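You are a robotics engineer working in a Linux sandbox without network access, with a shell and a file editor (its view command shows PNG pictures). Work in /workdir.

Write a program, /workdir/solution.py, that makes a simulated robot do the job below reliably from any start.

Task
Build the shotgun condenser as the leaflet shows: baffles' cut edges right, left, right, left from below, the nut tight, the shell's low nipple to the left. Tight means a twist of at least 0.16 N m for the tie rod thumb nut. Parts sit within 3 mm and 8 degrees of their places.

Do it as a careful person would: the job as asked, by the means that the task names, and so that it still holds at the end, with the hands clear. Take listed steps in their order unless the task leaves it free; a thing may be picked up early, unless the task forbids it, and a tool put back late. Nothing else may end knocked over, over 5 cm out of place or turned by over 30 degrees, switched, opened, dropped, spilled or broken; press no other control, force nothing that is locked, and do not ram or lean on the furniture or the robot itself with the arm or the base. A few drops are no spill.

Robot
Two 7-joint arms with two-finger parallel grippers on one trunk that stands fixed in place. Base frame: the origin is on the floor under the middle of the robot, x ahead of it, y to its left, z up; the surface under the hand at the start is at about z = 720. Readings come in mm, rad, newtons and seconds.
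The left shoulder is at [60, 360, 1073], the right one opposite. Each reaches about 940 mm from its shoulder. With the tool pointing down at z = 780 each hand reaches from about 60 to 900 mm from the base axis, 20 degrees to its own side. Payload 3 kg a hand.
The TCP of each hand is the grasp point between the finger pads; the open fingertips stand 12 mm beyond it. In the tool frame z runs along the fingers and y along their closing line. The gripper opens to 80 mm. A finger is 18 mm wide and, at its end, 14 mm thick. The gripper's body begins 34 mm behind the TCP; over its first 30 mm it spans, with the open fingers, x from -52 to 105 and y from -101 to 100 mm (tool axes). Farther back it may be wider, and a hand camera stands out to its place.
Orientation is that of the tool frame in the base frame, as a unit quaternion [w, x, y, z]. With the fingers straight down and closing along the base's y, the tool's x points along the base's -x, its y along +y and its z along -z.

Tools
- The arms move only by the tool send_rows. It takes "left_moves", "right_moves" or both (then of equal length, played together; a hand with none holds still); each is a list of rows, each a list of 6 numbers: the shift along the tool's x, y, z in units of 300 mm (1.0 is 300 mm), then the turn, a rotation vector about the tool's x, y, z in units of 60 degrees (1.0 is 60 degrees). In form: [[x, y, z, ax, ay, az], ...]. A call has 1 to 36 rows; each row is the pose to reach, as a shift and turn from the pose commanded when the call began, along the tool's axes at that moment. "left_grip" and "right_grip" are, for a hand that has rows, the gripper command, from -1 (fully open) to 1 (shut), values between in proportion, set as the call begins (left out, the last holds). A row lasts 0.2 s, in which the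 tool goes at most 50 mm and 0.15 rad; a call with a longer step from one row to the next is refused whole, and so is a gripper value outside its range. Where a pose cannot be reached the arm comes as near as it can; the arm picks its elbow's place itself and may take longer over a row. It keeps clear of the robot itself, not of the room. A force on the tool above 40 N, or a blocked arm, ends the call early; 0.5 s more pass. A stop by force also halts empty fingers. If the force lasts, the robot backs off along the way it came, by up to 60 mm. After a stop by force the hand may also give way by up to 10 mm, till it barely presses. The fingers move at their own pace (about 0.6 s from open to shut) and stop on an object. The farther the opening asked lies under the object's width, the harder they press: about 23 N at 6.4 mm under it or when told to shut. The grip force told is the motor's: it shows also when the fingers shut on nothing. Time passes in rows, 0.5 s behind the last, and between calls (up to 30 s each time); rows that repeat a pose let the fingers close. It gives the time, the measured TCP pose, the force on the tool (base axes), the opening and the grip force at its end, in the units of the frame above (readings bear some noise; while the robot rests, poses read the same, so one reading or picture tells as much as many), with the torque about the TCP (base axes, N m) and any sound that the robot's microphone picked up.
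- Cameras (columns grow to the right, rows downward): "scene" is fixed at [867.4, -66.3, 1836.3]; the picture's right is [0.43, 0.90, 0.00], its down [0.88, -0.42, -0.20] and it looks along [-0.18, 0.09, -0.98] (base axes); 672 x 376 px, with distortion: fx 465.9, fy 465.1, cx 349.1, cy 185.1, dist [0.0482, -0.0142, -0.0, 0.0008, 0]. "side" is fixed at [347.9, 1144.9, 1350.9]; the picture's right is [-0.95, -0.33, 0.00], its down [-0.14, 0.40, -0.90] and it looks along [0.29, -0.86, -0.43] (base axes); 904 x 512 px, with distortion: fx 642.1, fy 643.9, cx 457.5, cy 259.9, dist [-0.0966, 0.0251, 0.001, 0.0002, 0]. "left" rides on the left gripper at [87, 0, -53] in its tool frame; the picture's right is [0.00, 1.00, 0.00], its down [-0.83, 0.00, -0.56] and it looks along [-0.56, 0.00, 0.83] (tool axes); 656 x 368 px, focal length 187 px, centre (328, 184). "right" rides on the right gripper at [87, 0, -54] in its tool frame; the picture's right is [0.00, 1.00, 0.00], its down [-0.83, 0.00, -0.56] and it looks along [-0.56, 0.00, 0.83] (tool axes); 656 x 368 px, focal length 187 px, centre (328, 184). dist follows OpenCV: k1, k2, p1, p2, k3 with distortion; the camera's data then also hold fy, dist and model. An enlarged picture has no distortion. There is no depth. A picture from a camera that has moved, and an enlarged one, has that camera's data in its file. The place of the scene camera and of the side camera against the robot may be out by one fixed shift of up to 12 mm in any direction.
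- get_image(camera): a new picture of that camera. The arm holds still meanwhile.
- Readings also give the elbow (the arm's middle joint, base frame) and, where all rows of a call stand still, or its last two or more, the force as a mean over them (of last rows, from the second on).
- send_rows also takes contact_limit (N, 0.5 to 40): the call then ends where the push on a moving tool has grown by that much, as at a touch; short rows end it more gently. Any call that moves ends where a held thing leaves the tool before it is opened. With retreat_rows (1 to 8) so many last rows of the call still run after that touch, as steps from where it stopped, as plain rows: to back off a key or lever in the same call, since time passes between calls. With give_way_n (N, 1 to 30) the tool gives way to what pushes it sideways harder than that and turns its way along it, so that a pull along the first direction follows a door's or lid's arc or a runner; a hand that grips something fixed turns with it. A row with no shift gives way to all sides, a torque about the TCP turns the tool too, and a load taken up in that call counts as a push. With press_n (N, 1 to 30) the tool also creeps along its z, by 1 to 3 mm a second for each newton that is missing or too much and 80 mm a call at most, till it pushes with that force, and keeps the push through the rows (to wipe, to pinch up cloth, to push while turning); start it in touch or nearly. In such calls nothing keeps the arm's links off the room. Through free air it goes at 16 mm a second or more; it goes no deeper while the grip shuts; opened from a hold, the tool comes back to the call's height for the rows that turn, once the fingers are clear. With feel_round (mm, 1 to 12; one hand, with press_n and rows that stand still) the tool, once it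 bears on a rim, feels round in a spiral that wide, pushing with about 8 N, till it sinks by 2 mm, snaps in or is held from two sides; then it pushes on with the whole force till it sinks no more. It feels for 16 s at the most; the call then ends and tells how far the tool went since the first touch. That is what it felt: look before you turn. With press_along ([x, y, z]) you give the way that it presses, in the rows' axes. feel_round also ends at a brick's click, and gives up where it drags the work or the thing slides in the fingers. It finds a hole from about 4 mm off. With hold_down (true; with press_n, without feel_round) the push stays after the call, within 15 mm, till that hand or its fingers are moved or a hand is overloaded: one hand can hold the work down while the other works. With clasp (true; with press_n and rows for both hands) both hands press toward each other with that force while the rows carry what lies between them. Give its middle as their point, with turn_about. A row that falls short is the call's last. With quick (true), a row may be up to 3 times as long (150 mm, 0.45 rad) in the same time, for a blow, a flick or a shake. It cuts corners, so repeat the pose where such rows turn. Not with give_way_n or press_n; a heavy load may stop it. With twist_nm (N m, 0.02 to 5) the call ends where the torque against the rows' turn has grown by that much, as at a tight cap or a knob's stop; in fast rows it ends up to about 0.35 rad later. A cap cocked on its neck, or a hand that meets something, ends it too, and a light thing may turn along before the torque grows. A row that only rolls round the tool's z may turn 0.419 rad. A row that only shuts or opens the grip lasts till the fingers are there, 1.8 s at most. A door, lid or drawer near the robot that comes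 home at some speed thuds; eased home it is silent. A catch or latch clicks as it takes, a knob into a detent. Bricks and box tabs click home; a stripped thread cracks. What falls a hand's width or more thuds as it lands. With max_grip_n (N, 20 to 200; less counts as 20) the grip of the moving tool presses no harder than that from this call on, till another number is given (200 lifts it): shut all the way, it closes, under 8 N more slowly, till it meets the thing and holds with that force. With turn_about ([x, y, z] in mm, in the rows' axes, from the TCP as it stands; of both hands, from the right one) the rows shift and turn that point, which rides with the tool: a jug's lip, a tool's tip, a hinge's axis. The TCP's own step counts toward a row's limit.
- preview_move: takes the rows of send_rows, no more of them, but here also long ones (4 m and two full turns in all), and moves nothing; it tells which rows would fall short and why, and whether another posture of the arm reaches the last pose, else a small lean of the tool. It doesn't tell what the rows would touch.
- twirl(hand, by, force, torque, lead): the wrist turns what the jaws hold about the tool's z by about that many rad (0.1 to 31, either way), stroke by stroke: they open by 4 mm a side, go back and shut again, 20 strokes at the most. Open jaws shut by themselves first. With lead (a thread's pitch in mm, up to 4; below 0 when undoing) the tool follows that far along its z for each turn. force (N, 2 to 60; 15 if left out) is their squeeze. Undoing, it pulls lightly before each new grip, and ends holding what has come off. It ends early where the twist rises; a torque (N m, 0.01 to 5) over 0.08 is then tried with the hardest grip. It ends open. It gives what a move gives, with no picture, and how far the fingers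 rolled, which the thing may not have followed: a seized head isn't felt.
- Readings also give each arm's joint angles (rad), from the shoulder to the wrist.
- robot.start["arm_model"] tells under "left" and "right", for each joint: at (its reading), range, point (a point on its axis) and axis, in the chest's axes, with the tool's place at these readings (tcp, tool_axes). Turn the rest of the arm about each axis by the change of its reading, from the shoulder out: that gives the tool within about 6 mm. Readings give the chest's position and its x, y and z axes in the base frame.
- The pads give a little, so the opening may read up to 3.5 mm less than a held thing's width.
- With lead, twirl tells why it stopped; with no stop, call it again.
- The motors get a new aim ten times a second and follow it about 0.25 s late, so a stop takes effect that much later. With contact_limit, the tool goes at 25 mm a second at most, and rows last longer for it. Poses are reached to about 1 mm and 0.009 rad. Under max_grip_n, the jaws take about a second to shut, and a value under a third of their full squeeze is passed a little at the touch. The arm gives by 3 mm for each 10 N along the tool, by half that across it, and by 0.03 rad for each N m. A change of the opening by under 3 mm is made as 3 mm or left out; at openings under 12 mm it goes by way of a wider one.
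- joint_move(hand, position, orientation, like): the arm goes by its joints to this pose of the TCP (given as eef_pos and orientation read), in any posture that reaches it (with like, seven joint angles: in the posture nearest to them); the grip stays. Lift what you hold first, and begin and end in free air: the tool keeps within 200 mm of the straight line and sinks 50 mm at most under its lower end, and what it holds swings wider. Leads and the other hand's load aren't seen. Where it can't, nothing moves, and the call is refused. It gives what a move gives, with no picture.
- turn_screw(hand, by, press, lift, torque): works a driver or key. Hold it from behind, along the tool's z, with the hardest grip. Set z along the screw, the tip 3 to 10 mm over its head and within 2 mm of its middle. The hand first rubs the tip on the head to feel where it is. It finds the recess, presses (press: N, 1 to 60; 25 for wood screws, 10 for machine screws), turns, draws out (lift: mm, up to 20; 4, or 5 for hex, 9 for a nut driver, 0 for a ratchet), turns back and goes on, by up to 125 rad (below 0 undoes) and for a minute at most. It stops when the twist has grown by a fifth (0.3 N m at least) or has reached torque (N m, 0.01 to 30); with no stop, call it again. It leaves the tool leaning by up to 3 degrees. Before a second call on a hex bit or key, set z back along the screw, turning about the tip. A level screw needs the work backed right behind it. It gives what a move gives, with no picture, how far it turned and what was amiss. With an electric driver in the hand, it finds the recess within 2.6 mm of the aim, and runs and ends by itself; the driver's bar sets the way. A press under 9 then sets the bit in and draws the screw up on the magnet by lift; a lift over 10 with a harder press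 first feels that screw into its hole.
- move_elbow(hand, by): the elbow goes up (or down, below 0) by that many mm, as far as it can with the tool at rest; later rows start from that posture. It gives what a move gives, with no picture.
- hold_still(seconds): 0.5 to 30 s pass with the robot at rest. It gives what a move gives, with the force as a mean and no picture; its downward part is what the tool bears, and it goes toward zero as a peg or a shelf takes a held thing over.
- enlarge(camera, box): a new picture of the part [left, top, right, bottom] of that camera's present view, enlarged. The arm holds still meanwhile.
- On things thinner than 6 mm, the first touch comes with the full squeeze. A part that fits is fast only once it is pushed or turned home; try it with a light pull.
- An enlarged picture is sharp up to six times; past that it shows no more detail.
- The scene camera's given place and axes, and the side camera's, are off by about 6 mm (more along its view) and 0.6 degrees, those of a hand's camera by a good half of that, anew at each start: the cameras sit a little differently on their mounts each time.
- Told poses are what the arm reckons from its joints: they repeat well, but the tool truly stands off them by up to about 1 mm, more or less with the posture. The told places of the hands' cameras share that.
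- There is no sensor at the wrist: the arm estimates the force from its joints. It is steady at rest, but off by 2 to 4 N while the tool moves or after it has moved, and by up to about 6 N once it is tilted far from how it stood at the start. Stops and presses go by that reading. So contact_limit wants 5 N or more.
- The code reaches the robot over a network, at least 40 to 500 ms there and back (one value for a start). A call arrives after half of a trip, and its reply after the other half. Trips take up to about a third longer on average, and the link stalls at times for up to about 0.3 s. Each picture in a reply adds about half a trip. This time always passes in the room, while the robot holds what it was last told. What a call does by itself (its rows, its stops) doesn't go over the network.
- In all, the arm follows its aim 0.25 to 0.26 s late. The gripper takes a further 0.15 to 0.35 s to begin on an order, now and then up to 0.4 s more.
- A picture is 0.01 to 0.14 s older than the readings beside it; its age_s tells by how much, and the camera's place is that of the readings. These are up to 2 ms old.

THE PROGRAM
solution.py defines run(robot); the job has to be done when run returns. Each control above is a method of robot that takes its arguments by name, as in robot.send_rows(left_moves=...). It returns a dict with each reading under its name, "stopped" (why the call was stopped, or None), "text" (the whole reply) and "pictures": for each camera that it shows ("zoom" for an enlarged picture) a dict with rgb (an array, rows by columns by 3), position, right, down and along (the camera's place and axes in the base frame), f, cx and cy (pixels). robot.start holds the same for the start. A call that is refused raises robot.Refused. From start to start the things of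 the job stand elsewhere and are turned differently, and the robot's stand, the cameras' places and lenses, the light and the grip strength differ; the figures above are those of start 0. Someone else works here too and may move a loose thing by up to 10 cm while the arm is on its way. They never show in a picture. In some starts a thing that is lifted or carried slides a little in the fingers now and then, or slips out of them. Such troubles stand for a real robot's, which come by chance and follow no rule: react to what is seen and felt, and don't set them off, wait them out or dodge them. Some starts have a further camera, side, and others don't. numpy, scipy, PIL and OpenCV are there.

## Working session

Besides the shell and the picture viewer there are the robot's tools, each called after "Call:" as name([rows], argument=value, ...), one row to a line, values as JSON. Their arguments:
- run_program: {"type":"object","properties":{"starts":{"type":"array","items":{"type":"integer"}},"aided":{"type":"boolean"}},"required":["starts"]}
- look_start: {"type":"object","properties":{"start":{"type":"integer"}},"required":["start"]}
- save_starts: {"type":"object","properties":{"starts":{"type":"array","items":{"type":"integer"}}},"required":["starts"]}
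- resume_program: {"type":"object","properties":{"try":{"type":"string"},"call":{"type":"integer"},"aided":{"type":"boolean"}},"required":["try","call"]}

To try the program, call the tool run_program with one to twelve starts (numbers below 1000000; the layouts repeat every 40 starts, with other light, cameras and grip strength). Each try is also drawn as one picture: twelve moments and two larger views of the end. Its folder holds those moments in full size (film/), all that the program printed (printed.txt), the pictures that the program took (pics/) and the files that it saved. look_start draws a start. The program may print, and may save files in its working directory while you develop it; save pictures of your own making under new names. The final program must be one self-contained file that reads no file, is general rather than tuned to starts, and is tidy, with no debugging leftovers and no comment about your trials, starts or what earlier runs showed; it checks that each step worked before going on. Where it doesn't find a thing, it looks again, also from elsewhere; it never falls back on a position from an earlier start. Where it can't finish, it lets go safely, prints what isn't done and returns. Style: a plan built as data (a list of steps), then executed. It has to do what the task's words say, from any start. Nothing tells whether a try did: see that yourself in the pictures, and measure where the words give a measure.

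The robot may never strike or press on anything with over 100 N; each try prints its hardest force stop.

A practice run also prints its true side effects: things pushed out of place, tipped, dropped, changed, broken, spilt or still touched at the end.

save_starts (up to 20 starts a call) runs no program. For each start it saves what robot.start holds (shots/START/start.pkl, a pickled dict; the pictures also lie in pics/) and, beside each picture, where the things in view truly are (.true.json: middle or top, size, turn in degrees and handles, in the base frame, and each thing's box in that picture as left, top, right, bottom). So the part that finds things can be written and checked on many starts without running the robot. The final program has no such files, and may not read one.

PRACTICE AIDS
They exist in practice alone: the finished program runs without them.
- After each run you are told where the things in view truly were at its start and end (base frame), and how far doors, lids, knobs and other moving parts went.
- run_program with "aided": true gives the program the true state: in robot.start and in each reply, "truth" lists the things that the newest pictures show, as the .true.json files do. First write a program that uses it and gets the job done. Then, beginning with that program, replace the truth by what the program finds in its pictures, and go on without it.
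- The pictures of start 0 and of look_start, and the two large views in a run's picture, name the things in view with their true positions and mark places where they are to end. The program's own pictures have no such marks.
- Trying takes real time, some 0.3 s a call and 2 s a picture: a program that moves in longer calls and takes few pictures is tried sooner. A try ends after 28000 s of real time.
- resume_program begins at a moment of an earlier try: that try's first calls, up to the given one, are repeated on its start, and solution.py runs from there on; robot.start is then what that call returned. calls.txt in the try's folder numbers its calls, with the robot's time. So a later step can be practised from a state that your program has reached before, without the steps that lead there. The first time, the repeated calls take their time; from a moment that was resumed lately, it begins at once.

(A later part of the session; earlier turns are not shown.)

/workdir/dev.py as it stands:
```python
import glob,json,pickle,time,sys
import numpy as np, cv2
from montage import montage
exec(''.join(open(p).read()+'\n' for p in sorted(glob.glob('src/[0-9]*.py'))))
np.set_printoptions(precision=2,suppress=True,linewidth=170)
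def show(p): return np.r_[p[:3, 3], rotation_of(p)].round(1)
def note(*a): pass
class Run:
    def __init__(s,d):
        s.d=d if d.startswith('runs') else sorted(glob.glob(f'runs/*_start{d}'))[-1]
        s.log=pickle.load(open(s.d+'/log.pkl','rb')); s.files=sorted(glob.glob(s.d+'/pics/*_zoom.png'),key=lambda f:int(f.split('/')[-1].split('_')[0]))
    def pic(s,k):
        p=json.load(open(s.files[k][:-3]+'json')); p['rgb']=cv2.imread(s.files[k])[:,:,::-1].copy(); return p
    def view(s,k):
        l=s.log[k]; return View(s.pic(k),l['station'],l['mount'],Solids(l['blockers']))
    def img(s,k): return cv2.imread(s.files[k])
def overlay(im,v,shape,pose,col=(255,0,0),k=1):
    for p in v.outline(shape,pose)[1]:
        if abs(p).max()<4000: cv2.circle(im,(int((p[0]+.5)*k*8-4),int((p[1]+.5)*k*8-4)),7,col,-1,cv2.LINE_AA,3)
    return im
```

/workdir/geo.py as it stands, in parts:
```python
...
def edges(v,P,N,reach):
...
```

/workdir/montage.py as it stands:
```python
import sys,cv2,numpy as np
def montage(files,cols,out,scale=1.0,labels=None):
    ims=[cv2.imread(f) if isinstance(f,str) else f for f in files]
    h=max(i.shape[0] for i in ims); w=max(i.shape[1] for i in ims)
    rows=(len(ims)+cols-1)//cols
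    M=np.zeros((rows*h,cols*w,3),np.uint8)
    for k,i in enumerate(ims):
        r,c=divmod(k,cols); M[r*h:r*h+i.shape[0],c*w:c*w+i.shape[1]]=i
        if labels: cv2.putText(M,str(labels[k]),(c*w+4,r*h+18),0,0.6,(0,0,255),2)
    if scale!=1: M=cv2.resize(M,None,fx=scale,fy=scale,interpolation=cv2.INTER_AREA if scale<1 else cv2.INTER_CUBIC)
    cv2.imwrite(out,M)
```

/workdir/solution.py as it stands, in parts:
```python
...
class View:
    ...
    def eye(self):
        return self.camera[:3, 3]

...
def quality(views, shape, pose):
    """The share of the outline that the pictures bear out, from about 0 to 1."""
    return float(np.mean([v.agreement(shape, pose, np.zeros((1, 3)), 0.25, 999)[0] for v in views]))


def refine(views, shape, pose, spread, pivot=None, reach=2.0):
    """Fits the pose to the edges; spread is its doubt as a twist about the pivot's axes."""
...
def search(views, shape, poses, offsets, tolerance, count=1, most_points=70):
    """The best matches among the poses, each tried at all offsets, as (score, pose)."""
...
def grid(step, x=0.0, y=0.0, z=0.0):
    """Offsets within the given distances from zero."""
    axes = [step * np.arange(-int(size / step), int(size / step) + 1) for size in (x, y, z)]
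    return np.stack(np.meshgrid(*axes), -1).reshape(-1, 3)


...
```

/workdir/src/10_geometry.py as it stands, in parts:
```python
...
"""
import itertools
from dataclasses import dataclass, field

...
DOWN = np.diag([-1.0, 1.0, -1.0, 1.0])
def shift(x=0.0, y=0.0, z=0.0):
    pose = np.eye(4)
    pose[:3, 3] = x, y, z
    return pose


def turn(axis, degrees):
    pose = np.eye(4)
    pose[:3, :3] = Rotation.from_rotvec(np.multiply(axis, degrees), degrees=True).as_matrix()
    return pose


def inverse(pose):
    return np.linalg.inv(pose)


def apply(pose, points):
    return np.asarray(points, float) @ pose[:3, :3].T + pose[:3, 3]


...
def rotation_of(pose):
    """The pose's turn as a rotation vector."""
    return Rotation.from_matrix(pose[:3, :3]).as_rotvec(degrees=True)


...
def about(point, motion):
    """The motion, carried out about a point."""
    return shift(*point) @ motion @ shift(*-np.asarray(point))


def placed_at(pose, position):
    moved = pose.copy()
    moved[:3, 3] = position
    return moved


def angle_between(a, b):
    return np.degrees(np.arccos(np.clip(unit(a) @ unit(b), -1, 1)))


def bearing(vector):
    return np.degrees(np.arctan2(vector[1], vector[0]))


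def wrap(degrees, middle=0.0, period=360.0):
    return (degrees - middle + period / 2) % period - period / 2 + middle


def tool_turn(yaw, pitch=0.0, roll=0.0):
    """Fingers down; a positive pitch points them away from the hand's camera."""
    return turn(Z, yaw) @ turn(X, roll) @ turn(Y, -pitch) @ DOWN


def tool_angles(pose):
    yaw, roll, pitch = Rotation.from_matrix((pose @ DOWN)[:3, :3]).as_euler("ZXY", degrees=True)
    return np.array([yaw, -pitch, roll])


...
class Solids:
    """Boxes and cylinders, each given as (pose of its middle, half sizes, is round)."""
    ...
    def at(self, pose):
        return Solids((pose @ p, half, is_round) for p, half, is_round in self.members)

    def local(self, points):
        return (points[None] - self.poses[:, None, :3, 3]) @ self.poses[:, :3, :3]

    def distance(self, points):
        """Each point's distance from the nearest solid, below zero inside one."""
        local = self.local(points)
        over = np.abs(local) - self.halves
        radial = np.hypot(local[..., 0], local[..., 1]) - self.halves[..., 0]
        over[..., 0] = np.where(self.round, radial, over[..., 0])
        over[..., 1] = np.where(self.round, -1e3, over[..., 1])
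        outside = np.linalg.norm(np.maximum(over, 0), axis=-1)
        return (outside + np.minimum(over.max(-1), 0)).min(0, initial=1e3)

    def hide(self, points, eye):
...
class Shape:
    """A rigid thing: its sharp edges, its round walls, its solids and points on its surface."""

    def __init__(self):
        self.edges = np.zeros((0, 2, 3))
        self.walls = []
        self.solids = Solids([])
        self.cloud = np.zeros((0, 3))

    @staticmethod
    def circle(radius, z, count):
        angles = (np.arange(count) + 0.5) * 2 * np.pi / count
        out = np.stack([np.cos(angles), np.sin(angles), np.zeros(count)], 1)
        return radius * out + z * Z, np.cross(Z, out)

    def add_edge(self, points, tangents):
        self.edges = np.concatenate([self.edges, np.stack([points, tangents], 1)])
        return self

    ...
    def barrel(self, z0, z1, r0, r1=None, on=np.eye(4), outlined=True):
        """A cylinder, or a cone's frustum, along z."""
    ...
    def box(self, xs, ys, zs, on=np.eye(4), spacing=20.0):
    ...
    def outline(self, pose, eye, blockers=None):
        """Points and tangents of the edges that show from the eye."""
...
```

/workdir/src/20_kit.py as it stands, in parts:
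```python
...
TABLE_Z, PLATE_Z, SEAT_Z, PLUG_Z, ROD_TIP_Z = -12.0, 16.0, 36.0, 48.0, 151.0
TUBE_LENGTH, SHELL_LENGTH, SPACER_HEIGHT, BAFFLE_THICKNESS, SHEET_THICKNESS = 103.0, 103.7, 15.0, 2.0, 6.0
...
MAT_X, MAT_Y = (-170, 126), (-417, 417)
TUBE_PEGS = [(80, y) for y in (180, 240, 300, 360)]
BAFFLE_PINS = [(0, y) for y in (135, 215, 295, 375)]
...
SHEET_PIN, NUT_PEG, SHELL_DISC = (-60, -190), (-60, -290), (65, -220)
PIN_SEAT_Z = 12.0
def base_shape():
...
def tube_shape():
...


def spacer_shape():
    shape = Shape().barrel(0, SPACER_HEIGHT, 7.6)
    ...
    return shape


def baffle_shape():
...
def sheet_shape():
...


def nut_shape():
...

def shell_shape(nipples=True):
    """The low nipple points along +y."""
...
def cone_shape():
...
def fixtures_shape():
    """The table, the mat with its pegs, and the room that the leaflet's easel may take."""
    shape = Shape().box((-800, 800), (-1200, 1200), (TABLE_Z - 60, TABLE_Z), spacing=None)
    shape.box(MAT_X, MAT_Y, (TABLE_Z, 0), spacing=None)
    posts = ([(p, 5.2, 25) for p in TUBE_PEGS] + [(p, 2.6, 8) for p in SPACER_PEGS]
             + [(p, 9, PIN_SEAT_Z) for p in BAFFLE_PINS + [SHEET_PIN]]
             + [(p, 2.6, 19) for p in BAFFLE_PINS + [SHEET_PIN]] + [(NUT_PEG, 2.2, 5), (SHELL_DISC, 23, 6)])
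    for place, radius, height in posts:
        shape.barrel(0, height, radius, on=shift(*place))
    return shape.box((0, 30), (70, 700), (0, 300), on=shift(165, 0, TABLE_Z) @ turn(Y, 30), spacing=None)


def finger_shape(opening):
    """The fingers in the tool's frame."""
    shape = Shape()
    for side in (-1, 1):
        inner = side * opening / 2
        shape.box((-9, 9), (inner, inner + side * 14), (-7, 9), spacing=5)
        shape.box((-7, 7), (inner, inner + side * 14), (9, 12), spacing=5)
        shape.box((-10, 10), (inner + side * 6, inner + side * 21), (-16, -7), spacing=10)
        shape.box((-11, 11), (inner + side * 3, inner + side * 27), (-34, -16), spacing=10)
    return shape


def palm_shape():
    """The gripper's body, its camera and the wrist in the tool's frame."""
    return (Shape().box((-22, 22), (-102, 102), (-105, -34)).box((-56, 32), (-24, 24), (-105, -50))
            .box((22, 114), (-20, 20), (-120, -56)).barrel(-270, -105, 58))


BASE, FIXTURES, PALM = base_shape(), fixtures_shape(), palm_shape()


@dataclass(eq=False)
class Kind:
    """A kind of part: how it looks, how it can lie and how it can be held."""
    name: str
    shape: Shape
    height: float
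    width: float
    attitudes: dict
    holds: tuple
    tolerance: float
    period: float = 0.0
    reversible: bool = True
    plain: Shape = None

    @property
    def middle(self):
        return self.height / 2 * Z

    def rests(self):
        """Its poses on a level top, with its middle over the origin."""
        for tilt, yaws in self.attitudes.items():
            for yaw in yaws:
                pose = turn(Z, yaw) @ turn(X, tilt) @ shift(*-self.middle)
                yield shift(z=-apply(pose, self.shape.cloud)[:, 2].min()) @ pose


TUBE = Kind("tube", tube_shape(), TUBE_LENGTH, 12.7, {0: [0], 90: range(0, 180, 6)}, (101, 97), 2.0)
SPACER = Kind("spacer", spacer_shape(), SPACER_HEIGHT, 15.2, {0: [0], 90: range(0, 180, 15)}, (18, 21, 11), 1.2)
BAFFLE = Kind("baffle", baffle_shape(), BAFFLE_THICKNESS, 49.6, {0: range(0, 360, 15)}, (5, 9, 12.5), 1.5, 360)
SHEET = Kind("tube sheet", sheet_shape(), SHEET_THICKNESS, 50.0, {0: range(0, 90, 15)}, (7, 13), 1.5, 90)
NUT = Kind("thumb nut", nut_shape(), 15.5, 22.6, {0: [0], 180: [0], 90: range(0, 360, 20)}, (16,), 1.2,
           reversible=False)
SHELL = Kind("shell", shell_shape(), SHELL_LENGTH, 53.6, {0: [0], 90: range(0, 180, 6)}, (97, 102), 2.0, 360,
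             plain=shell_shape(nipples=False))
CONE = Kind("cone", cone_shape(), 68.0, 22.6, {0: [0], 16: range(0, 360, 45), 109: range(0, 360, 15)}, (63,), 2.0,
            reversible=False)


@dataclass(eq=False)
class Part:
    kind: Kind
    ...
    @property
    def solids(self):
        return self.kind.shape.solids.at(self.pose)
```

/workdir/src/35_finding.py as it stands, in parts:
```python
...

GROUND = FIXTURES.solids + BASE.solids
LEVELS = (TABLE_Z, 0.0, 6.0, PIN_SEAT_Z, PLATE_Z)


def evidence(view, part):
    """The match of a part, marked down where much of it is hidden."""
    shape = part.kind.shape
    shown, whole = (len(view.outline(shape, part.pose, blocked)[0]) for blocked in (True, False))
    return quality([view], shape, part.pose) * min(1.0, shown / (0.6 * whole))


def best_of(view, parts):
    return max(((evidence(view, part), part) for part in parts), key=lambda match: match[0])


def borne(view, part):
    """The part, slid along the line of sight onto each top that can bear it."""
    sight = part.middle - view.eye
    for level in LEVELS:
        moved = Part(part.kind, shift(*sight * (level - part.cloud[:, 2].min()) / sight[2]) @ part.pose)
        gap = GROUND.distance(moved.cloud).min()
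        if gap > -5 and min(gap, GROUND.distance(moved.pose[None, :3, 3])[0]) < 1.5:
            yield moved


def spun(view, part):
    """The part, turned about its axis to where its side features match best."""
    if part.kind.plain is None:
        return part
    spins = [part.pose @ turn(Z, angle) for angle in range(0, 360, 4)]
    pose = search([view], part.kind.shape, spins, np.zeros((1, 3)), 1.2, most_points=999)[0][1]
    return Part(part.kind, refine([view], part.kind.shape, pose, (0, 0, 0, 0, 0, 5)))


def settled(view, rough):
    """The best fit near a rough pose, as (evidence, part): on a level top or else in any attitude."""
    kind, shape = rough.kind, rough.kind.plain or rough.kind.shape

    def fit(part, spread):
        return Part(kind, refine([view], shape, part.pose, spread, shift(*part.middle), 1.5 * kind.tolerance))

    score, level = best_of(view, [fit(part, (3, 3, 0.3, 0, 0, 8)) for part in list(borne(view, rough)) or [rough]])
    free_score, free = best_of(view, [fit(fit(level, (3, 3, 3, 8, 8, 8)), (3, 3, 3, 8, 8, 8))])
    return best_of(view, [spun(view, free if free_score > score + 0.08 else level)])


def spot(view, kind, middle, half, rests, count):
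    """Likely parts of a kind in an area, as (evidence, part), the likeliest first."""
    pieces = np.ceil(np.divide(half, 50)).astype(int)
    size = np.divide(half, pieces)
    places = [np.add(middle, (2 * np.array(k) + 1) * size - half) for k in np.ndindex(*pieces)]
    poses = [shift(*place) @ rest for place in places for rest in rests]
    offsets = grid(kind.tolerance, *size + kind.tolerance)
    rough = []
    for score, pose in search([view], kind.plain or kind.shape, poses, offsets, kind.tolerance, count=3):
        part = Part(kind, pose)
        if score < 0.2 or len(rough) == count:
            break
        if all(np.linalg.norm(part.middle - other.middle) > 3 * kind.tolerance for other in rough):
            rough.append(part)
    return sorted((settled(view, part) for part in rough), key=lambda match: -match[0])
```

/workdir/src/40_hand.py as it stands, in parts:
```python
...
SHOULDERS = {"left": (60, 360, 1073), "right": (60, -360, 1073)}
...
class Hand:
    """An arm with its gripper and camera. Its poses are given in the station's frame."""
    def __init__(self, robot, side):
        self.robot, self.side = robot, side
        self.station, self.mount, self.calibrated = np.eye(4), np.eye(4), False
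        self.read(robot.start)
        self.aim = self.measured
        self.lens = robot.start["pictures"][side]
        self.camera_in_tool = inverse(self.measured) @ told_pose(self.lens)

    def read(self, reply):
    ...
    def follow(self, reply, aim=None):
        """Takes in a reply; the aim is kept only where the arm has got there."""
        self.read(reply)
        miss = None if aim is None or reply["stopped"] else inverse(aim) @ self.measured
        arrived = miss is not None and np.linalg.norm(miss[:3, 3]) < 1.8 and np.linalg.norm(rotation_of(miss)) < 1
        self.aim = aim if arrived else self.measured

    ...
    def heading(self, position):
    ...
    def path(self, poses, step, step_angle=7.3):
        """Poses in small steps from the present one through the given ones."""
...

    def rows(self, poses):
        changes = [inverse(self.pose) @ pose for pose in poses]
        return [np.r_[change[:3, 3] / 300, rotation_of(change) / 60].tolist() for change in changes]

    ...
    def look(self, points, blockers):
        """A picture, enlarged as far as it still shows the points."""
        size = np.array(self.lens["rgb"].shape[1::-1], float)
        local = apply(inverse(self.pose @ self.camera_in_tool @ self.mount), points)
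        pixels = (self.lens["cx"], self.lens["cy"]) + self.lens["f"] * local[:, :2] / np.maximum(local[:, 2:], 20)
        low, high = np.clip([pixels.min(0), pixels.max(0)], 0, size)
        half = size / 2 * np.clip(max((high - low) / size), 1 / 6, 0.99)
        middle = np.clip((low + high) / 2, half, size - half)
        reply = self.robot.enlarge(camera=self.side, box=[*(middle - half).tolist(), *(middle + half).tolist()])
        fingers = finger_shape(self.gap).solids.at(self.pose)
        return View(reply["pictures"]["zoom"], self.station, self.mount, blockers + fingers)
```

```bash
cd /workdir; python3 - <<'E'
p='src/10_geometry.py'; s=open(p).read()
s=s.replace('''def placed_at(pose, position):
    moved = pose.copy()
    moved[:3, 3] = position
    return moved
''','''def raised(pose, height):
    return shift(z=height) @ pose


def apart(a, b):
    """The distance and the angle between two poses."""
    change = inverse(a) @ b
    return np.linalg.norm(change[:3, 3]), np.degrees(np.arccos(np.clip((change[:3, :3].trace() - 1) / 2, -1, 1)))
''')
s=s.replace('''    yaw, roll, pitch = Rotation.from_matrix((pose @ DOWN)[:3, :3]).as_euler("ZXY", degrees=True)
    return np.array([yaw, -pitch, roll])
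''','''    """The yaw, pitch and roll of tool_turn."""
    return np.degrees([np.arctan2(-pose[0, 1], pose[1, 1]), np.arctan2(-pose[2, 0], -pose[2, 2]),
                       np.arcsin(np.clip(pose[2, 1], -1, 1))])
''')
s=s.replace('''    def local(self, points):
        return (points[None]''','''    def near(self, point, distance):
        return Solids(itertools.compress(self.members, self.distances(np.array([point]))[:, 0] < distance))

    def local(self, points):
        return (points[None]''')
s=s.replace('''    def distance(self, points):
        """Each point's distance from the nearest solid, below zero inside one."""
        local''','''    def distances(self, points):
        local''')
s=s.replace('''        return (outside + np.minimum(over.max(-1), 0)).min(0, initial=1e3)
''','''        return outside + np.minimum(over.max(-1), 0)

    def distance(self, points):
        """The least distance of the points from the solids, below zero inside one."""
        return self.distances(points).min(initial=1e3)
''')
s=s.replace('''    @staticmethod
    def circle''','''    def joined(self, other, pose=np.eye(4)):
        both = Shape()
        both.edges = self.edges
        both.add_edge(apply(pose, other.edges[:, 0]), other.edges[:, 1] @ pose[:3, :3].T)
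        both.walls = self.walls + [(apply(pose, a), apply(pose, b), ra, rb) for a, b, ra, rb in other.walls]
        both.solids = self.solids + other.solids.at(pose)
        both.cloud = np.concatenate([self.cloud, apply(pose, other.cloud)])
        return both

    def near(self, point, distance):
        """The solids and surface points about a place."""
        piece = Shape()
        piece.solids = self.solids.near(point, distance)
        piece.cloud = self.cloud[np.linalg.norm(self.cloud - point, axis=1) < distance]
        return piece

    def clearance(self, other, pose):
        """The gap to another shape that stands at the pose."""
        return min(self.solids.distance(apply(pose, other.cloud)),
                   other.solids.distance(apply(inverse(pose), self.cloud)))

    @staticmethod
    def circle''')
s=s.replace("import itertools\nfrom dataclasses import dataclass, field","import functools\nimport itertools\nfrom dataclasses import dataclass")
open(p,'w').write(s)

p='src/20_kit.py'; s=open(p).read()
s=s.replace("shape.box(MAT_X, MAT_Y, (TABLE_Z, 0), spacing=None)","shape.box(MAT_X, MAT_Y, (TABLE_Z - 60, 0), spacing=None)")
s=s.replace('''def finger_shape(opening):''','''@functools.lru_cache(maxsize=None)
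def finger_shape(opening):''')
s=s.replace('''        shape.box((-9, 9), (inner, inner + side * 14), (-7, 9), spacing=5)
        shape.box((-7, 7), (inner, inner + side * 14), (9, 12), spacing=5)
''','''        shape.box((-9, 9), (inner, inner + side * 14), (-7, 12), spacing=6)
''')
s=s.replace('''    """The gripper's body, its camera and the wrist in the tool's frame."""
    return (Shape().box((-22, 22), (-102, 102), (-105, -34)).box((-56, 32), (-24, 24), (-105, -50))
            .box((22, 114), (-20, 20), (-120, -56)).barrel(-270, -105, 58))
''','''    """The gripper's body, its camera and the wrist in the tool's frame, with some room to spare."""
    return (Shape().box((-25, 25), (-105, 105), (-105, -31)).box((-59, 35), (-27, 27), (-105, -48))
            .box((22, 117), (-23, 23), (-120, -52)).box((-65, 65), (-65, 65), (-270, -105), spacing=60))
''')
s=s[:s.index('@dataclass(eq=False)\nclass Kind')]+'''@dataclass(eq=False)
class Kind:
    """A kind of part: how it looks, how it can lie and how it can be held."""
    name: str
    shape: Shape
    height: float
    width: float                    # between the fingers
    grip_height: float              # where on its axis the pads take it
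    attitudes: dict                 # for each tilt in which it can rest, the yaws that look different
    tolerance: float                # the step in which it is searched for
    homes: tuple = ()               # its poses on the kit's pegs
    period: int = 0                 # the turn about its axis that leaves it the same; 0 for any
    flip: np.ndarray = None         # the axis of a half turn that leaves it the same
    spins: tuple = tuple(range(0, 360, 15))     # the tool's yaws at which it can be held
    plain: Shape = None             # its shape without the features on its side

    @property
    def middle(self):
        return self.height / 2 * Z

    def rests(self, tilts):
        """Its poses on a level top, with its middle over the origin."""
        poses = [turn(Z, yaw) @ turn(X, tilt) @ shift(*-self.middle) for tilt in tilts for yaw in self.attitudes[tilt]]
        return [raised(pose, -apply(pose, self.shape.cloud)[:, 2].min()) for pose in poses]


TUBE = Kind("tube", tube_shape(), TUBE_LENGTH, 12.7, 97, {0: [0], 90: range(0, 180, 6)}, 2.0, flip=X,
            homes=tuple(shift(*peg) for peg in TUBE_PEGS))
SPACER = Kind("spacer", spacer_shape(), SPACER_HEIGHT, 15.2, 10, {0: [0], 90: range(0, 180, 15)}, 1.2, flip=X)
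BAFFLE = Kind("baffle", baffle_shape(), BAFFLE_THICKNESS, 49.6, 1, {0: range(0, 360, 15)}, 1.5, period=360, flip=Y,
              homes=tuple(shift(*pin, PIN_SEAT_Z) @ turn(Z, 180 * k) for k, pin in enumerate(BAFFLE_PINS)),
              spins=(75, 90, 105, 255, 270, 285))
SHEET = Kind("tube sheet", sheet_shape(), SHEET_THICKNESS, 50.0, 4, {0: range(0, 90, 15)}, 1.5, period=90, flip=X,
             homes=(shift(*SHEET_PIN, PIN_SEAT_Z),))
NUT = Kind("thumb nut", nut_shape(), 15.5, 22.6, 10, {0: [0], 180: [0], 90: range(0, 360, 20)}, 1.2)
SHELL = Kind("shell", shell_shape(), SHELL_LENGTH, 53.6, 95, {0: [0], 90: range(0, 180, 6)}, 2.0, period=360, flip=X,
             plain=shell_shape(nipples=False))
CONE = Kind("cone", cone_shape(), 68.0, 22.6, 60, {0: [0], 16: range(0, 360, 45), 109: range(0, 360, 15)}, 2.0)


@dataclass(eq=False)
class Part:
    kind: Kind
    pose: np.ndarray

    @property
    def middle(self):
        return apply(self.pose, self.kind.middle)

    @property
    def cloud(self):
        return apply(self.pose, self.kind.shape.cloud)

    @property
    def tilt(self):
        return angle_between(self.pose[:3, 2], Z)

    def poses(self):
        """Its pose, and the same turned over where that makes no difference."""
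        if self.kind.flip is None:
            return [self.pose]
        return [self.pose, self.pose @ about(self.kind.middle, turn(self.kind.flip, 180))]


def with_parts(shape, parts):
    return functools.reduce(lambda whole, part: whole.joined(part.kind.shape, part.pose), parts, shape)
'''
s=s.replace("BASE, FIXTURES, PALM = base_shape(), fixtures_shape(), palm_shape()\n","BASE, PALM = base_shape(), palm_shape()\nGROUND = BASE.joined(fixtures_shape())\n")
open(p,'w').write(s)

p='src/35_finding.py'; s=open(p).read()
s=s.replace("GROUND = FIXTURES.solids + BASE.solids\n","")
s=s.replace('''        gap = GROUND.distance(moved.cloud).min()
        if gap > -5 and min(gap, GROUND.distance(moved.pose[None, :3, 3])[0]) < 1.5:''','''        gap = GROUND.solids.distance(moved.cloud)
        if gap > -4 and min(gap, GROUND.solids.distance(moved.pose[None, :3, 3])) < 1.5:''')
s=s[:s.index('def settled')]+'''def settled(view, rough):
    """The best fit near a rough pose, as (evidence, part): on a level top or else in any attitude."""
    kind, shape = rough.kind, rough.kind.plain or rough.kind.shape

    def fit(part, spread):
        return Part(kind, refine([view], shape, part.pose, spread, shift(*part.middle), 1.5 * kind.tolerance))

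    def centred(part):
        offsets = grid(kind.tolerance / 2, 3 * kind.tolerance, 3 * kind.tolerance)
        return Part(kind, search([view], shape, [part.pose], offsets, kind.tolerance / 2)[0][1])

    starts = list(borne(view, centred(rough))) or [rough]
    score, level = best_of(view, [fit(part, (3, 3, 0.3, 0, 0, 8)) for part in starts], shape)
    free = fit(fit(level, (3, 3, 3, 8, 8, 8)), (3, 3, 3, 8, 8, 8))
    free_score = evidence(view, free, shape)
    return (free_score, free) if free_score > score + 0.08 else (score, level)


def leads(view, kind, middle, half, tilts):
    """Rough matches of a kind of part in an area, as (score, part)."""
    pieces = np.ceil(np.divide(half, 50)).astype(int)
    size = np.divide(half, pieces)
    places = [np.add(middle, (2 * np.array(k) + 1) * size - half) for k in np.ndindex(*pieces)]
    poses = [shift(*place) @ rest for rest in kind.rests(tilts) for place in places]
    offsets = grid(kind.tolerance, *size + kind.tolerance)
    matches = search([view], kind.plain or kind.shape, poses, offsets, kind.tolerance, count=4)
    distinct = []
    for score, pose in matches[:200]:
        part = Part(kind, pose)
        if score > 0.2 and all(np.linalg.norm(part.middle - other.middle) > 6 for other in distinct):
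            distinct.append(part)
    shape = kind.plain or kind.shape
    distinct = [part for part in distinct if shown_share(view, part, shape) > 0.4]
    return [settled(view, part) for part in distinct[:8]]


def in_fingers(view, part, tool):
    """The best fit of a held part that may have slid or tipped between the pads, as (evidence, part)."""
    kind, shape = part.kind, part.kind.plain or part.kind.shape
    pivot = tool.copy()
    pivot[:3, 3] = apply(part.pose, kind.grip_height * Z)
    tips = sorted(np.arange(-45, 45.1, np.clip(150 / kind.height, 1.5, 3)), key=abs)
    poses = [pivot @ turn(Y, tip) @ inverse(pivot) @ part.pose for tip in tips]
    slid = search([view], shape, poses, grid(1.0, 9, 0, 12) @ tool[:3, :3].T, 1.0, most_points=120)[0][1]
    fits = [Part(kind, refine([view], shape, pose, (2, 1, 2, 0.7, 5, 3), pivot)) for pose in (part.pose, slid)]
    scores = [evidence(view, fit, shape) for fit in fits]
    best = int(scores[1] > scores[0] + 0.04)
    return scores[best], fits[best]
'''
s=s.replace('''def evidence(view, part):
    """The match of a part, marked down where much of it is hidden."""
    shape = part.kind.shape
    shown, whole = (len(view.outline(shape, part.pose, blocked)[0]) for blocked in (True, False))
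    return quality([view], shape, part.pose) * min(1.0, shown / (0.6 * whole))


def best_of(view, parts):
    return max(((evidence(view, part), part) for part in parts), key=lambda match: match[0])
''','''def shown_share(view, part, shape):
    shown, whole = (len(view.outline(shape, part.pose, blocked)[0]) for blocked in (True, False))
    return shown / whole


def evidence(view, part, shape):
    """The match of a part, marked down where much of it is hidden."""
    return quality([view], shape, part.pose) * min(1.0, 2 * shown_share(view, part, shape))


def best_of(view, parts, shape):
    return max(((evidence(view, part, shape), part) for part in parts), key=lambda match: match[0])
''')
s=s.replace('''def spun(view, part):
    """The part, turned about its axis to where its side features match best."""''','''def spun(view, part, span=180):
    """The part, turned about its axis to where its side features match best."""''').replace("for angle in range(0, 360, 4)]","for angle in range(-span, span, 4)]")
open(p,'w').write(s)

p='src/40_hand.py'; s=open(p).read()
s=s.replace('''        self.read(reply)
        miss = None if aim is None or reply["stopped"] else inverse(aim) @ self.measured
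        arrived = miss is not None and np.linalg.norm(miss[:3, 3]) < 1.8 and np.linalg.norm(rotation_of(miss)) < 1
''','''        self.read(reply)
        arrived = aim is not None and not reply["stopped"] and np.less(apart(aim, self.measured), (1.8, 1.0)).all()
''')
s=s.replace('''    def solids(self):
        return (finger_shape(self.gap).solids + PALM.solids).at(self.pose)

''','')
s=s.replace("finger_shape(self.gap).solids.at(self.pose)","finger_shape(round(self.gap)).solids.at(self.pose)")
s=s.replace('''    @property
    def shoulder(self):
        return apply(inverse(self.station), SHOULDERS[self.side])

''','''    def set_station(self, station):
        self.station, self.shoulder = station, apply(inverse(station), SHOULDERS[self.side])

''')
s=s.replace('''        self.station, self.mount, self.calibrated = np.eye(4), np.eye(4), False
''','''        self.mount, self.calibrated = np.eye(4), False
        self.set_station(np.eye(4))
''')
s=s.replace('''    def rows(self, poses):''','''    def confirms(self, *poses):
        """Whether the robot itself finds the way through the poses in reach."""
        steps = self.path(poses, 200.0, 45.0)
        return "fall short" not in self.robot.preview_move(**{f"{self.side}_moves": self.rows(steps)})["text"]

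    def rows(self, poses):''')
open(p,'w').write(s)
E
python3 - <<'E'
import os; os.chdir('/workdir')
from dev import *
for a in ((10,20,5),(170,-45,-12),(-100,55,0)): print(tool_angles(tool_turn(*a)))
E
grep -n "preview" -B2 -A8 runs/008_start1/solution.py | tail -40; head -c 1500 runs/008_start1/printed.txt
```

```text
[10. 20.  5.]
[170. -45. -12.]
[-100.   55.    0.]
63-    def prev(a,p,O):
64-        row=list(a.cR.T@(np.array(p)-a.cp)/300)+list(Rot.from_matrix(a.cR.T@O).as_rotvec()/np.radians(60))
65:        r=robot.preview_move(**{a.name+'_moves':[[float(x) for x in row]]})
66-        return r
67-    L.go([([700,100,950],ori())])
68-    print(prev(L,[750,5,900],ori()))
69-    for x in (770,780,785,790,800): print(x,prev(L,[x,5,900],ori())['text'])
70-    for x in (750,760,770,775,780,785,790):
71-        L.go([([x,5,900],ori())],hold=1); print(x,L.p,Rot.from_matrix(L.R@DOWN.T).as_rotvec(degrees=True).round(2),L.q,L.F)
72-    print(L.r['text'])
73-    L.go([([700,5,950],ori())]); print(L.p,L.q)
{'stopped': None, 'text': 'every row is in reach', 'every row is in reach': '', 'pictures': {}}
770 every row is in reach
780 every row is in reach
785 every row is in reach
790 left hand would fall short: row 1 (row 1: the arm is stretched; short by 6.0 mm and 0.0 rad; no clear posture reaches the last pose from here; it does with the tool turned by [0.0, -0.524, 0.0] rad about the base axes)
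800 left hand would fall short: row 1 (row 1: the arm is stretched; short by 16.0 mm and 0.0 rad; no clear posture reaches the last pose from here; it does with the tool turned by [0.0, -0.524, 0.0] rad about the base axes)
750 [749.5   4.4 899.3] [0.11 0.   0.  ] [ 0.407  0.948  0.117  1.056 -0.105  1.145  0.518] [0.1 1.5 1.3]
760 [759.8   4.6 900. ] [0. 0. 0.] [ 0.408  1.     0.115  0.958 -0.105  1.187  0.508] [0.3 0.9 0.9]
770 [769.5   4.7 899.8] [0. 0. 0.] [ 0.41   1.063  0.112  0.846 -0.103  1.237  0.497] [-1.  -2.  -1.8]
775 [774.1   5.6 899.7] [0. 0. 0.] [ 0.41   1.094  0.11   0.789 -0.103  1.262  0.492] [-1.6 -0.3 -0.9]
780 [779.3   4.6 900.3] [0. 0. 0.] [ 0.415  1.148  0.108  0.688 -0.103  1.309  0.487] [-0.3  3.   0.9]
785 [784.5   5.2 899.5] [ 0.   -0.11  0.  ] [ 0.426  1.25   0.098  0.504 -0.094  1.389  0.475] [-0.8 -0.9 -1.2]
790 [784.4   5.2 899.7] [ 0.   -0.11  0.  ] [ 0.426  1.25   0.098  0.504 -0.094  1.389  0.475] [-0.9 -0.9 -1.1]
clock: 13.2
left_eef_pos: [784.4, 5.2, 899.7]
left_orientation: [0.001, 0.0, 1.0, 0.0]
left_force: [-0.9, -0.9, -1.1]
left_moment: [-0.01, -
```

```bash
cd /workdir; cat > src/50_holds.py <<'E'
# ---------------------------------------------------------------- choosing how to hold a part

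PITCHES = (0, 8, -8, 16, -16, 26, -26, 36, -36, 45, -45, 55, -55, -70)
STYLES = [(abs(pitch) + 1.5 * abs(side) + cost, (pitch, side, bite)) for pitch in PITCHES
          for side in (0, 3, -3, 5.5, -5.5) for bite, cost in ((4, 0), (7, 4), (9.5, 14))]
HEADROOM, RELEASE_GAP = 14.0, 6.0


@dataclass(eq=False)
class Target:
    """A place for a part; the heights are those of its underside."""
    seat: np.ndarray
    entry: float                    # where it first meets something
    releases: tuple                 # where it may be let go, the best first; below the seat, on a touch
    steepest: float = 90.0          # the most that the tool may be pitched
    yaws: tuple = tuple(range(0, 360, 15))
    final: bool = True

    def at(self, height, spin):
        return raised(self.seat, height - self.seat[2, 3]) @ turn(Z, spin)


@dataclass(eq=False)
class Drop:
    target: Target
    height: float
    tool: np.ndarray


@dataclass(eq=False)
class Carry:
    hand: Hand
    part: Part
    hold: np.ndarray                # the tool's pose in the part's frame
    opening: float
    drop: Drop

    @property
    def pick(self):
        return self.part.pose @ self.hold


@functools.lru_cache(maxsize=None)
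def hand_shape(opening):
    return finger_shape(opening).joined(PALM)


@functools.lru_cache(maxsize=None)
def hold_pose(height, pitch, side, bite):
    """The tool's pose when its pads take a part's axis at that height."""
    return shift(z=height) @ tool_turn(0, pitch) @ shift(-side, 0, -bite)


def overhead(tool, top, kind=None, hold=None):
    """The tool's pose raised till the hand and what it holds pass over the given top."""
    lowest = apply(tool, hand_shape(40).cloud)[:, 2].min()
    if kind is not None:
        lowest = min(lowest, apply(tool @ inverse(hold), kind.shape.cloud)[:, 2].min())
    return raised(tool, max(0.0, top + HEADROOM - lowest))


def cheapest(options, work_out, bound=np.inf):
    """The best of (cost, option) pairs, where work_out gives an option's further cost and its result."""
    best = None
    for cost, option in sorted(options, key=lambda pair: pair[0]):
        if cost >= bound:
            break
        further, result = work_out(option)
        if cost + further < bound:
            bound, best = cost + further, result
    return (np.inf, None) if best is None else (bound, best)


def crowding(room, tool, opening):
    """A cost for how near the hand comes to other things on its way down to a pose."""
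    gap = 3.0
    for height in (0, 12, 40):
        gap = min(gap, room.clearance(hand_shape(round(opening)), raised(tool, height)))
        if gap < 0.8:
            return np.inf
    return 10 * (3 - gap)


def turning(hand, tool):
    return abs(wrap(tool_angles(tool)[0] - hand.heading(tool[:3, 3]))) / 25


class Chooser:
    """Chooses holds with which a hand can take a part of one kind and bring it to one of the targets."""

    def __init__(self, hand, kind, targets, room, top):
        self.hand, self.kind, self.targets, self.top = hand, kind, targets, top
        self.rooms = {target: room.near(target.at(target.releases[0], 0)[:3, 3], 300) for target in targets}
        self.known_drops = {}

    def reaches(self, tool, hold):
        return self.hand.reaches(tool) and self.hand.reaches(overhead(tool, self.top, self.kind, hold))

    def drop(self, hold):
        """The best way of letting go with this hold, as (cost, drop)."""
        options = []
        for target in self.targets:
            if angle_between(hold[:3, 2], -Z) > target.steepest:
                continue
            keyed = self.kind.period and target.final
            spins = range(0, 360, self.kind.period) if keyed else np.subtract(target.yaws, tool_angles(hold)[0])
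            for (rank, height), spin in itertools.product(enumerate(target.releases), spins):
                tool = target.at(height, spin) @ hold
                if self.reaches(tool, hold):
                    options.append((6 * rank + turning(self.hand, tool), Drop(target, height, tool)))
        opening = self.kind.width + RELEASE_GAP
        return cheapest(options, lambda drop: (crowding(self.rooms[drop.target], drop.tool, opening), drop))

    def picks(self, part):
        """The holds that the hand can reach on the part as it lies, with their costs."""
        for pose in part.poses():
            level = bearing(pose[2, :2]) if np.hypot(*pose[2, :2]) > 0.1 and len(self.kind.spins) > 6 else 0.0
            for spin in np.add(self.kind.spins, level):
                spun_pose = pose @ turn(Z, spin)
                if abs(spun_pose[2, 1]) > 0.3:
                    continue
                for cost, style in STYLES:
                    tool = spun_pose @ hold_pose(self.kind.grip_height, *style)
                    if tool[2, 2] < -0.6 and self.hand.reaches(tool):
                        lean = angle_between(tool[:3, 2], -Z) / 4 + 30 * abs(spun_pose[2, 1])
                        yield cost + lean + turning(self.hand, tool), (pose, spin, style)

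    def carry(self, part, room, bound=np.inf):
        """The best way of taking the part from among the room's other things, as (cost, carry)."""
        room = room.near(part.middle, 300)

        def work_out(option):
            pose, spin, style = option
            hold = turn(Z, spin) @ hold_pose(self.kind.grip_height, *style)
            key = style, round(spin % self.kind.period, 1) if self.kind.period and self.targets[0].final else 0
            if key not in self.known_drops:
                self.known_drops[key] = self.drop(hold)
            drop_cost, drop = self.known_drops[key]
            if drop is None or not self.reaches(pose @ hold, hold):
                return np.inf, None
            gaps = [(0, self.kind.width + 12), (6, self.kind.width + 6)]
            cost, opening = cheapest(gaps, lambda gap: (crowding(room, pose @ hold, gap), gap))
            return drop_cost + cost, Carry(self.hand, Part(self.kind, pose), hold, opening, drop)

        return cheapest(self.picks(part), work_out, bound)
E
cat > t4.py <<'E'
from dev import *
class R: pass
rob=R(); rob.start=pickle.load(open('shots/1/start.pkl','rb'))
import itertools as it
def tubes(B,order,side='left'):
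    h=Hand(rob,side); h.set_station(shift(*B,732)); loose=[Part(TUBE,p) for p in TUBE.homes]; built=[]; out=[]
    for hole in order:
        T=Target(shift(*hole,36),48,(34,39,42)); best=(np.inf,None,None); t=time.time()
        ch=Chooser(h,TUBE,[T],with_parts(GROUND,loose+built),151)
        for p in loose:
            c,k=ch.carry(p,with_parts(GROUND,[q for q in loose if q is not p]+built),best[0])
            if k: best=c,k,p
        c,k,p=best
        out.append((round(c),)+((tool_angles(k.drop.tool)[:2].round().astype(int).tolist(),k.drop.height) if k else ())+(round(time.time()-t,1),))
        loose.remove(p or loose[0]); built.append(Part(TUBE,T.seat))
    return out
for B in ((635,-45),(785,5),(735,-95),(735,-145)):
    for order in ([(11,11),(11,-11),(-11,-11),(-11,11)],[(11,11),(-11,-11),(11,-11),(-11,11)]):
        print(B,tubes(B,order))
E
python3 t4.py
```

```text
(635, -45) [(3, [30, 0], 34, 0.8), (1, [-60, 0], 34, 0.5), (3, [30, 0], 34, 0.4), (5, [-45, 0], 34, 0.5)]
(635, -45) [(3, [30, 0], 34, 0.8), (3, [30, 0], 34, 0.6), (5, [-45, 0], 34, 0.6), (5, [-45, 0], 34, 0.5)]
(785, 5) [(16, [15, 8], 34, 1.0), (26, [-60, 16], 34, 1.1), (14, [30, 8], 34, 0.3), (19, [-45, 8], 34, 0.9)]
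(785, 5) [(16, [15, 8], 34, 1.0), (12, [30, 8], 34, 0.5), (33, [-45, 16], 34, 1.8), (19, [-45, 8], 34, 0.9)]
(735, -95) [(23, [30, 16], 34, 1.6), (26, [-60, 16], 34, 0.9), (17, [15, 8], 34, 1.0), (19, [-45, 8], 34, 0.9)]
(735, -95) [(23, [30, 16], 34, 1.6), (17, [15, 8], 34, 1.3), (33, [-45, 16], 34, 1.5), (19, [-45, 8], 34, 1.0)]
(735, -145) [(47, [-90, 26], 34, 3.8), (42, [-60, 26], 34, 1.6), (30, [0, 16], 34, 0.9), (19, [-45, 8], 34, 0.1)]
(735, -145) [(47, [-90, 26], 34, 3.8), (30, [0, 16], 34, 1.1), (47, [-45, 26], 39, 1.8), (19, [-45, 8], 34, 0.1)]
```

```bash
cd /workdir; tail -c 900 runs/008_start1/printed.txt
```

```text
[0.001, 0.0, 1.0, 0.0]
left_force: [-0.9, -0.9, -1.1]
left_moment: [-0.01, -0.12, -0.08]
left_finger_gap: 80.0
left_finger_force: 0.0
left_joint angles: [0.426, 1.25, 0.098, 0.504, -0.094, 1.389, 0.475]
left_elbow: [353.0, 217.9, 1095.1]
left hand out of reach, approached as far as the arm can: row 1 (row 1: the arm is stretched; short by 5.0 mm and 0.0 rad)
right_eef_pos: [349.8, -449.6, 1050.2]
right_orientation: [0.0, 0.0, 1.0, 0.0]
right_force: [-1.6, 1.2, -0.6]
right_moment: [0.06, -0.03, 0.26]
right_finger_gap: 80.0
right_finger_force: 0.1
right_joint angles: [-0.091, -0.799, -0.202, 2.817, -0.161, 1.119, -0.162]
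right_elbow: [-111.2, -360.9, 1350.8]
left joints allow a turn about the tool's z of: [4.189, -1.571]
chest position: [0.2, -0.0, 1072.8]
chest axes: [[1.0, 0.0, 0.0], [0.0, 1.0, 0.0], [0.0, 0.0, 1.0]]
[694.7   4.5 948.8] [ 0.463  0.681  0.065  1.389 -0.047  1.073  0.534]
```

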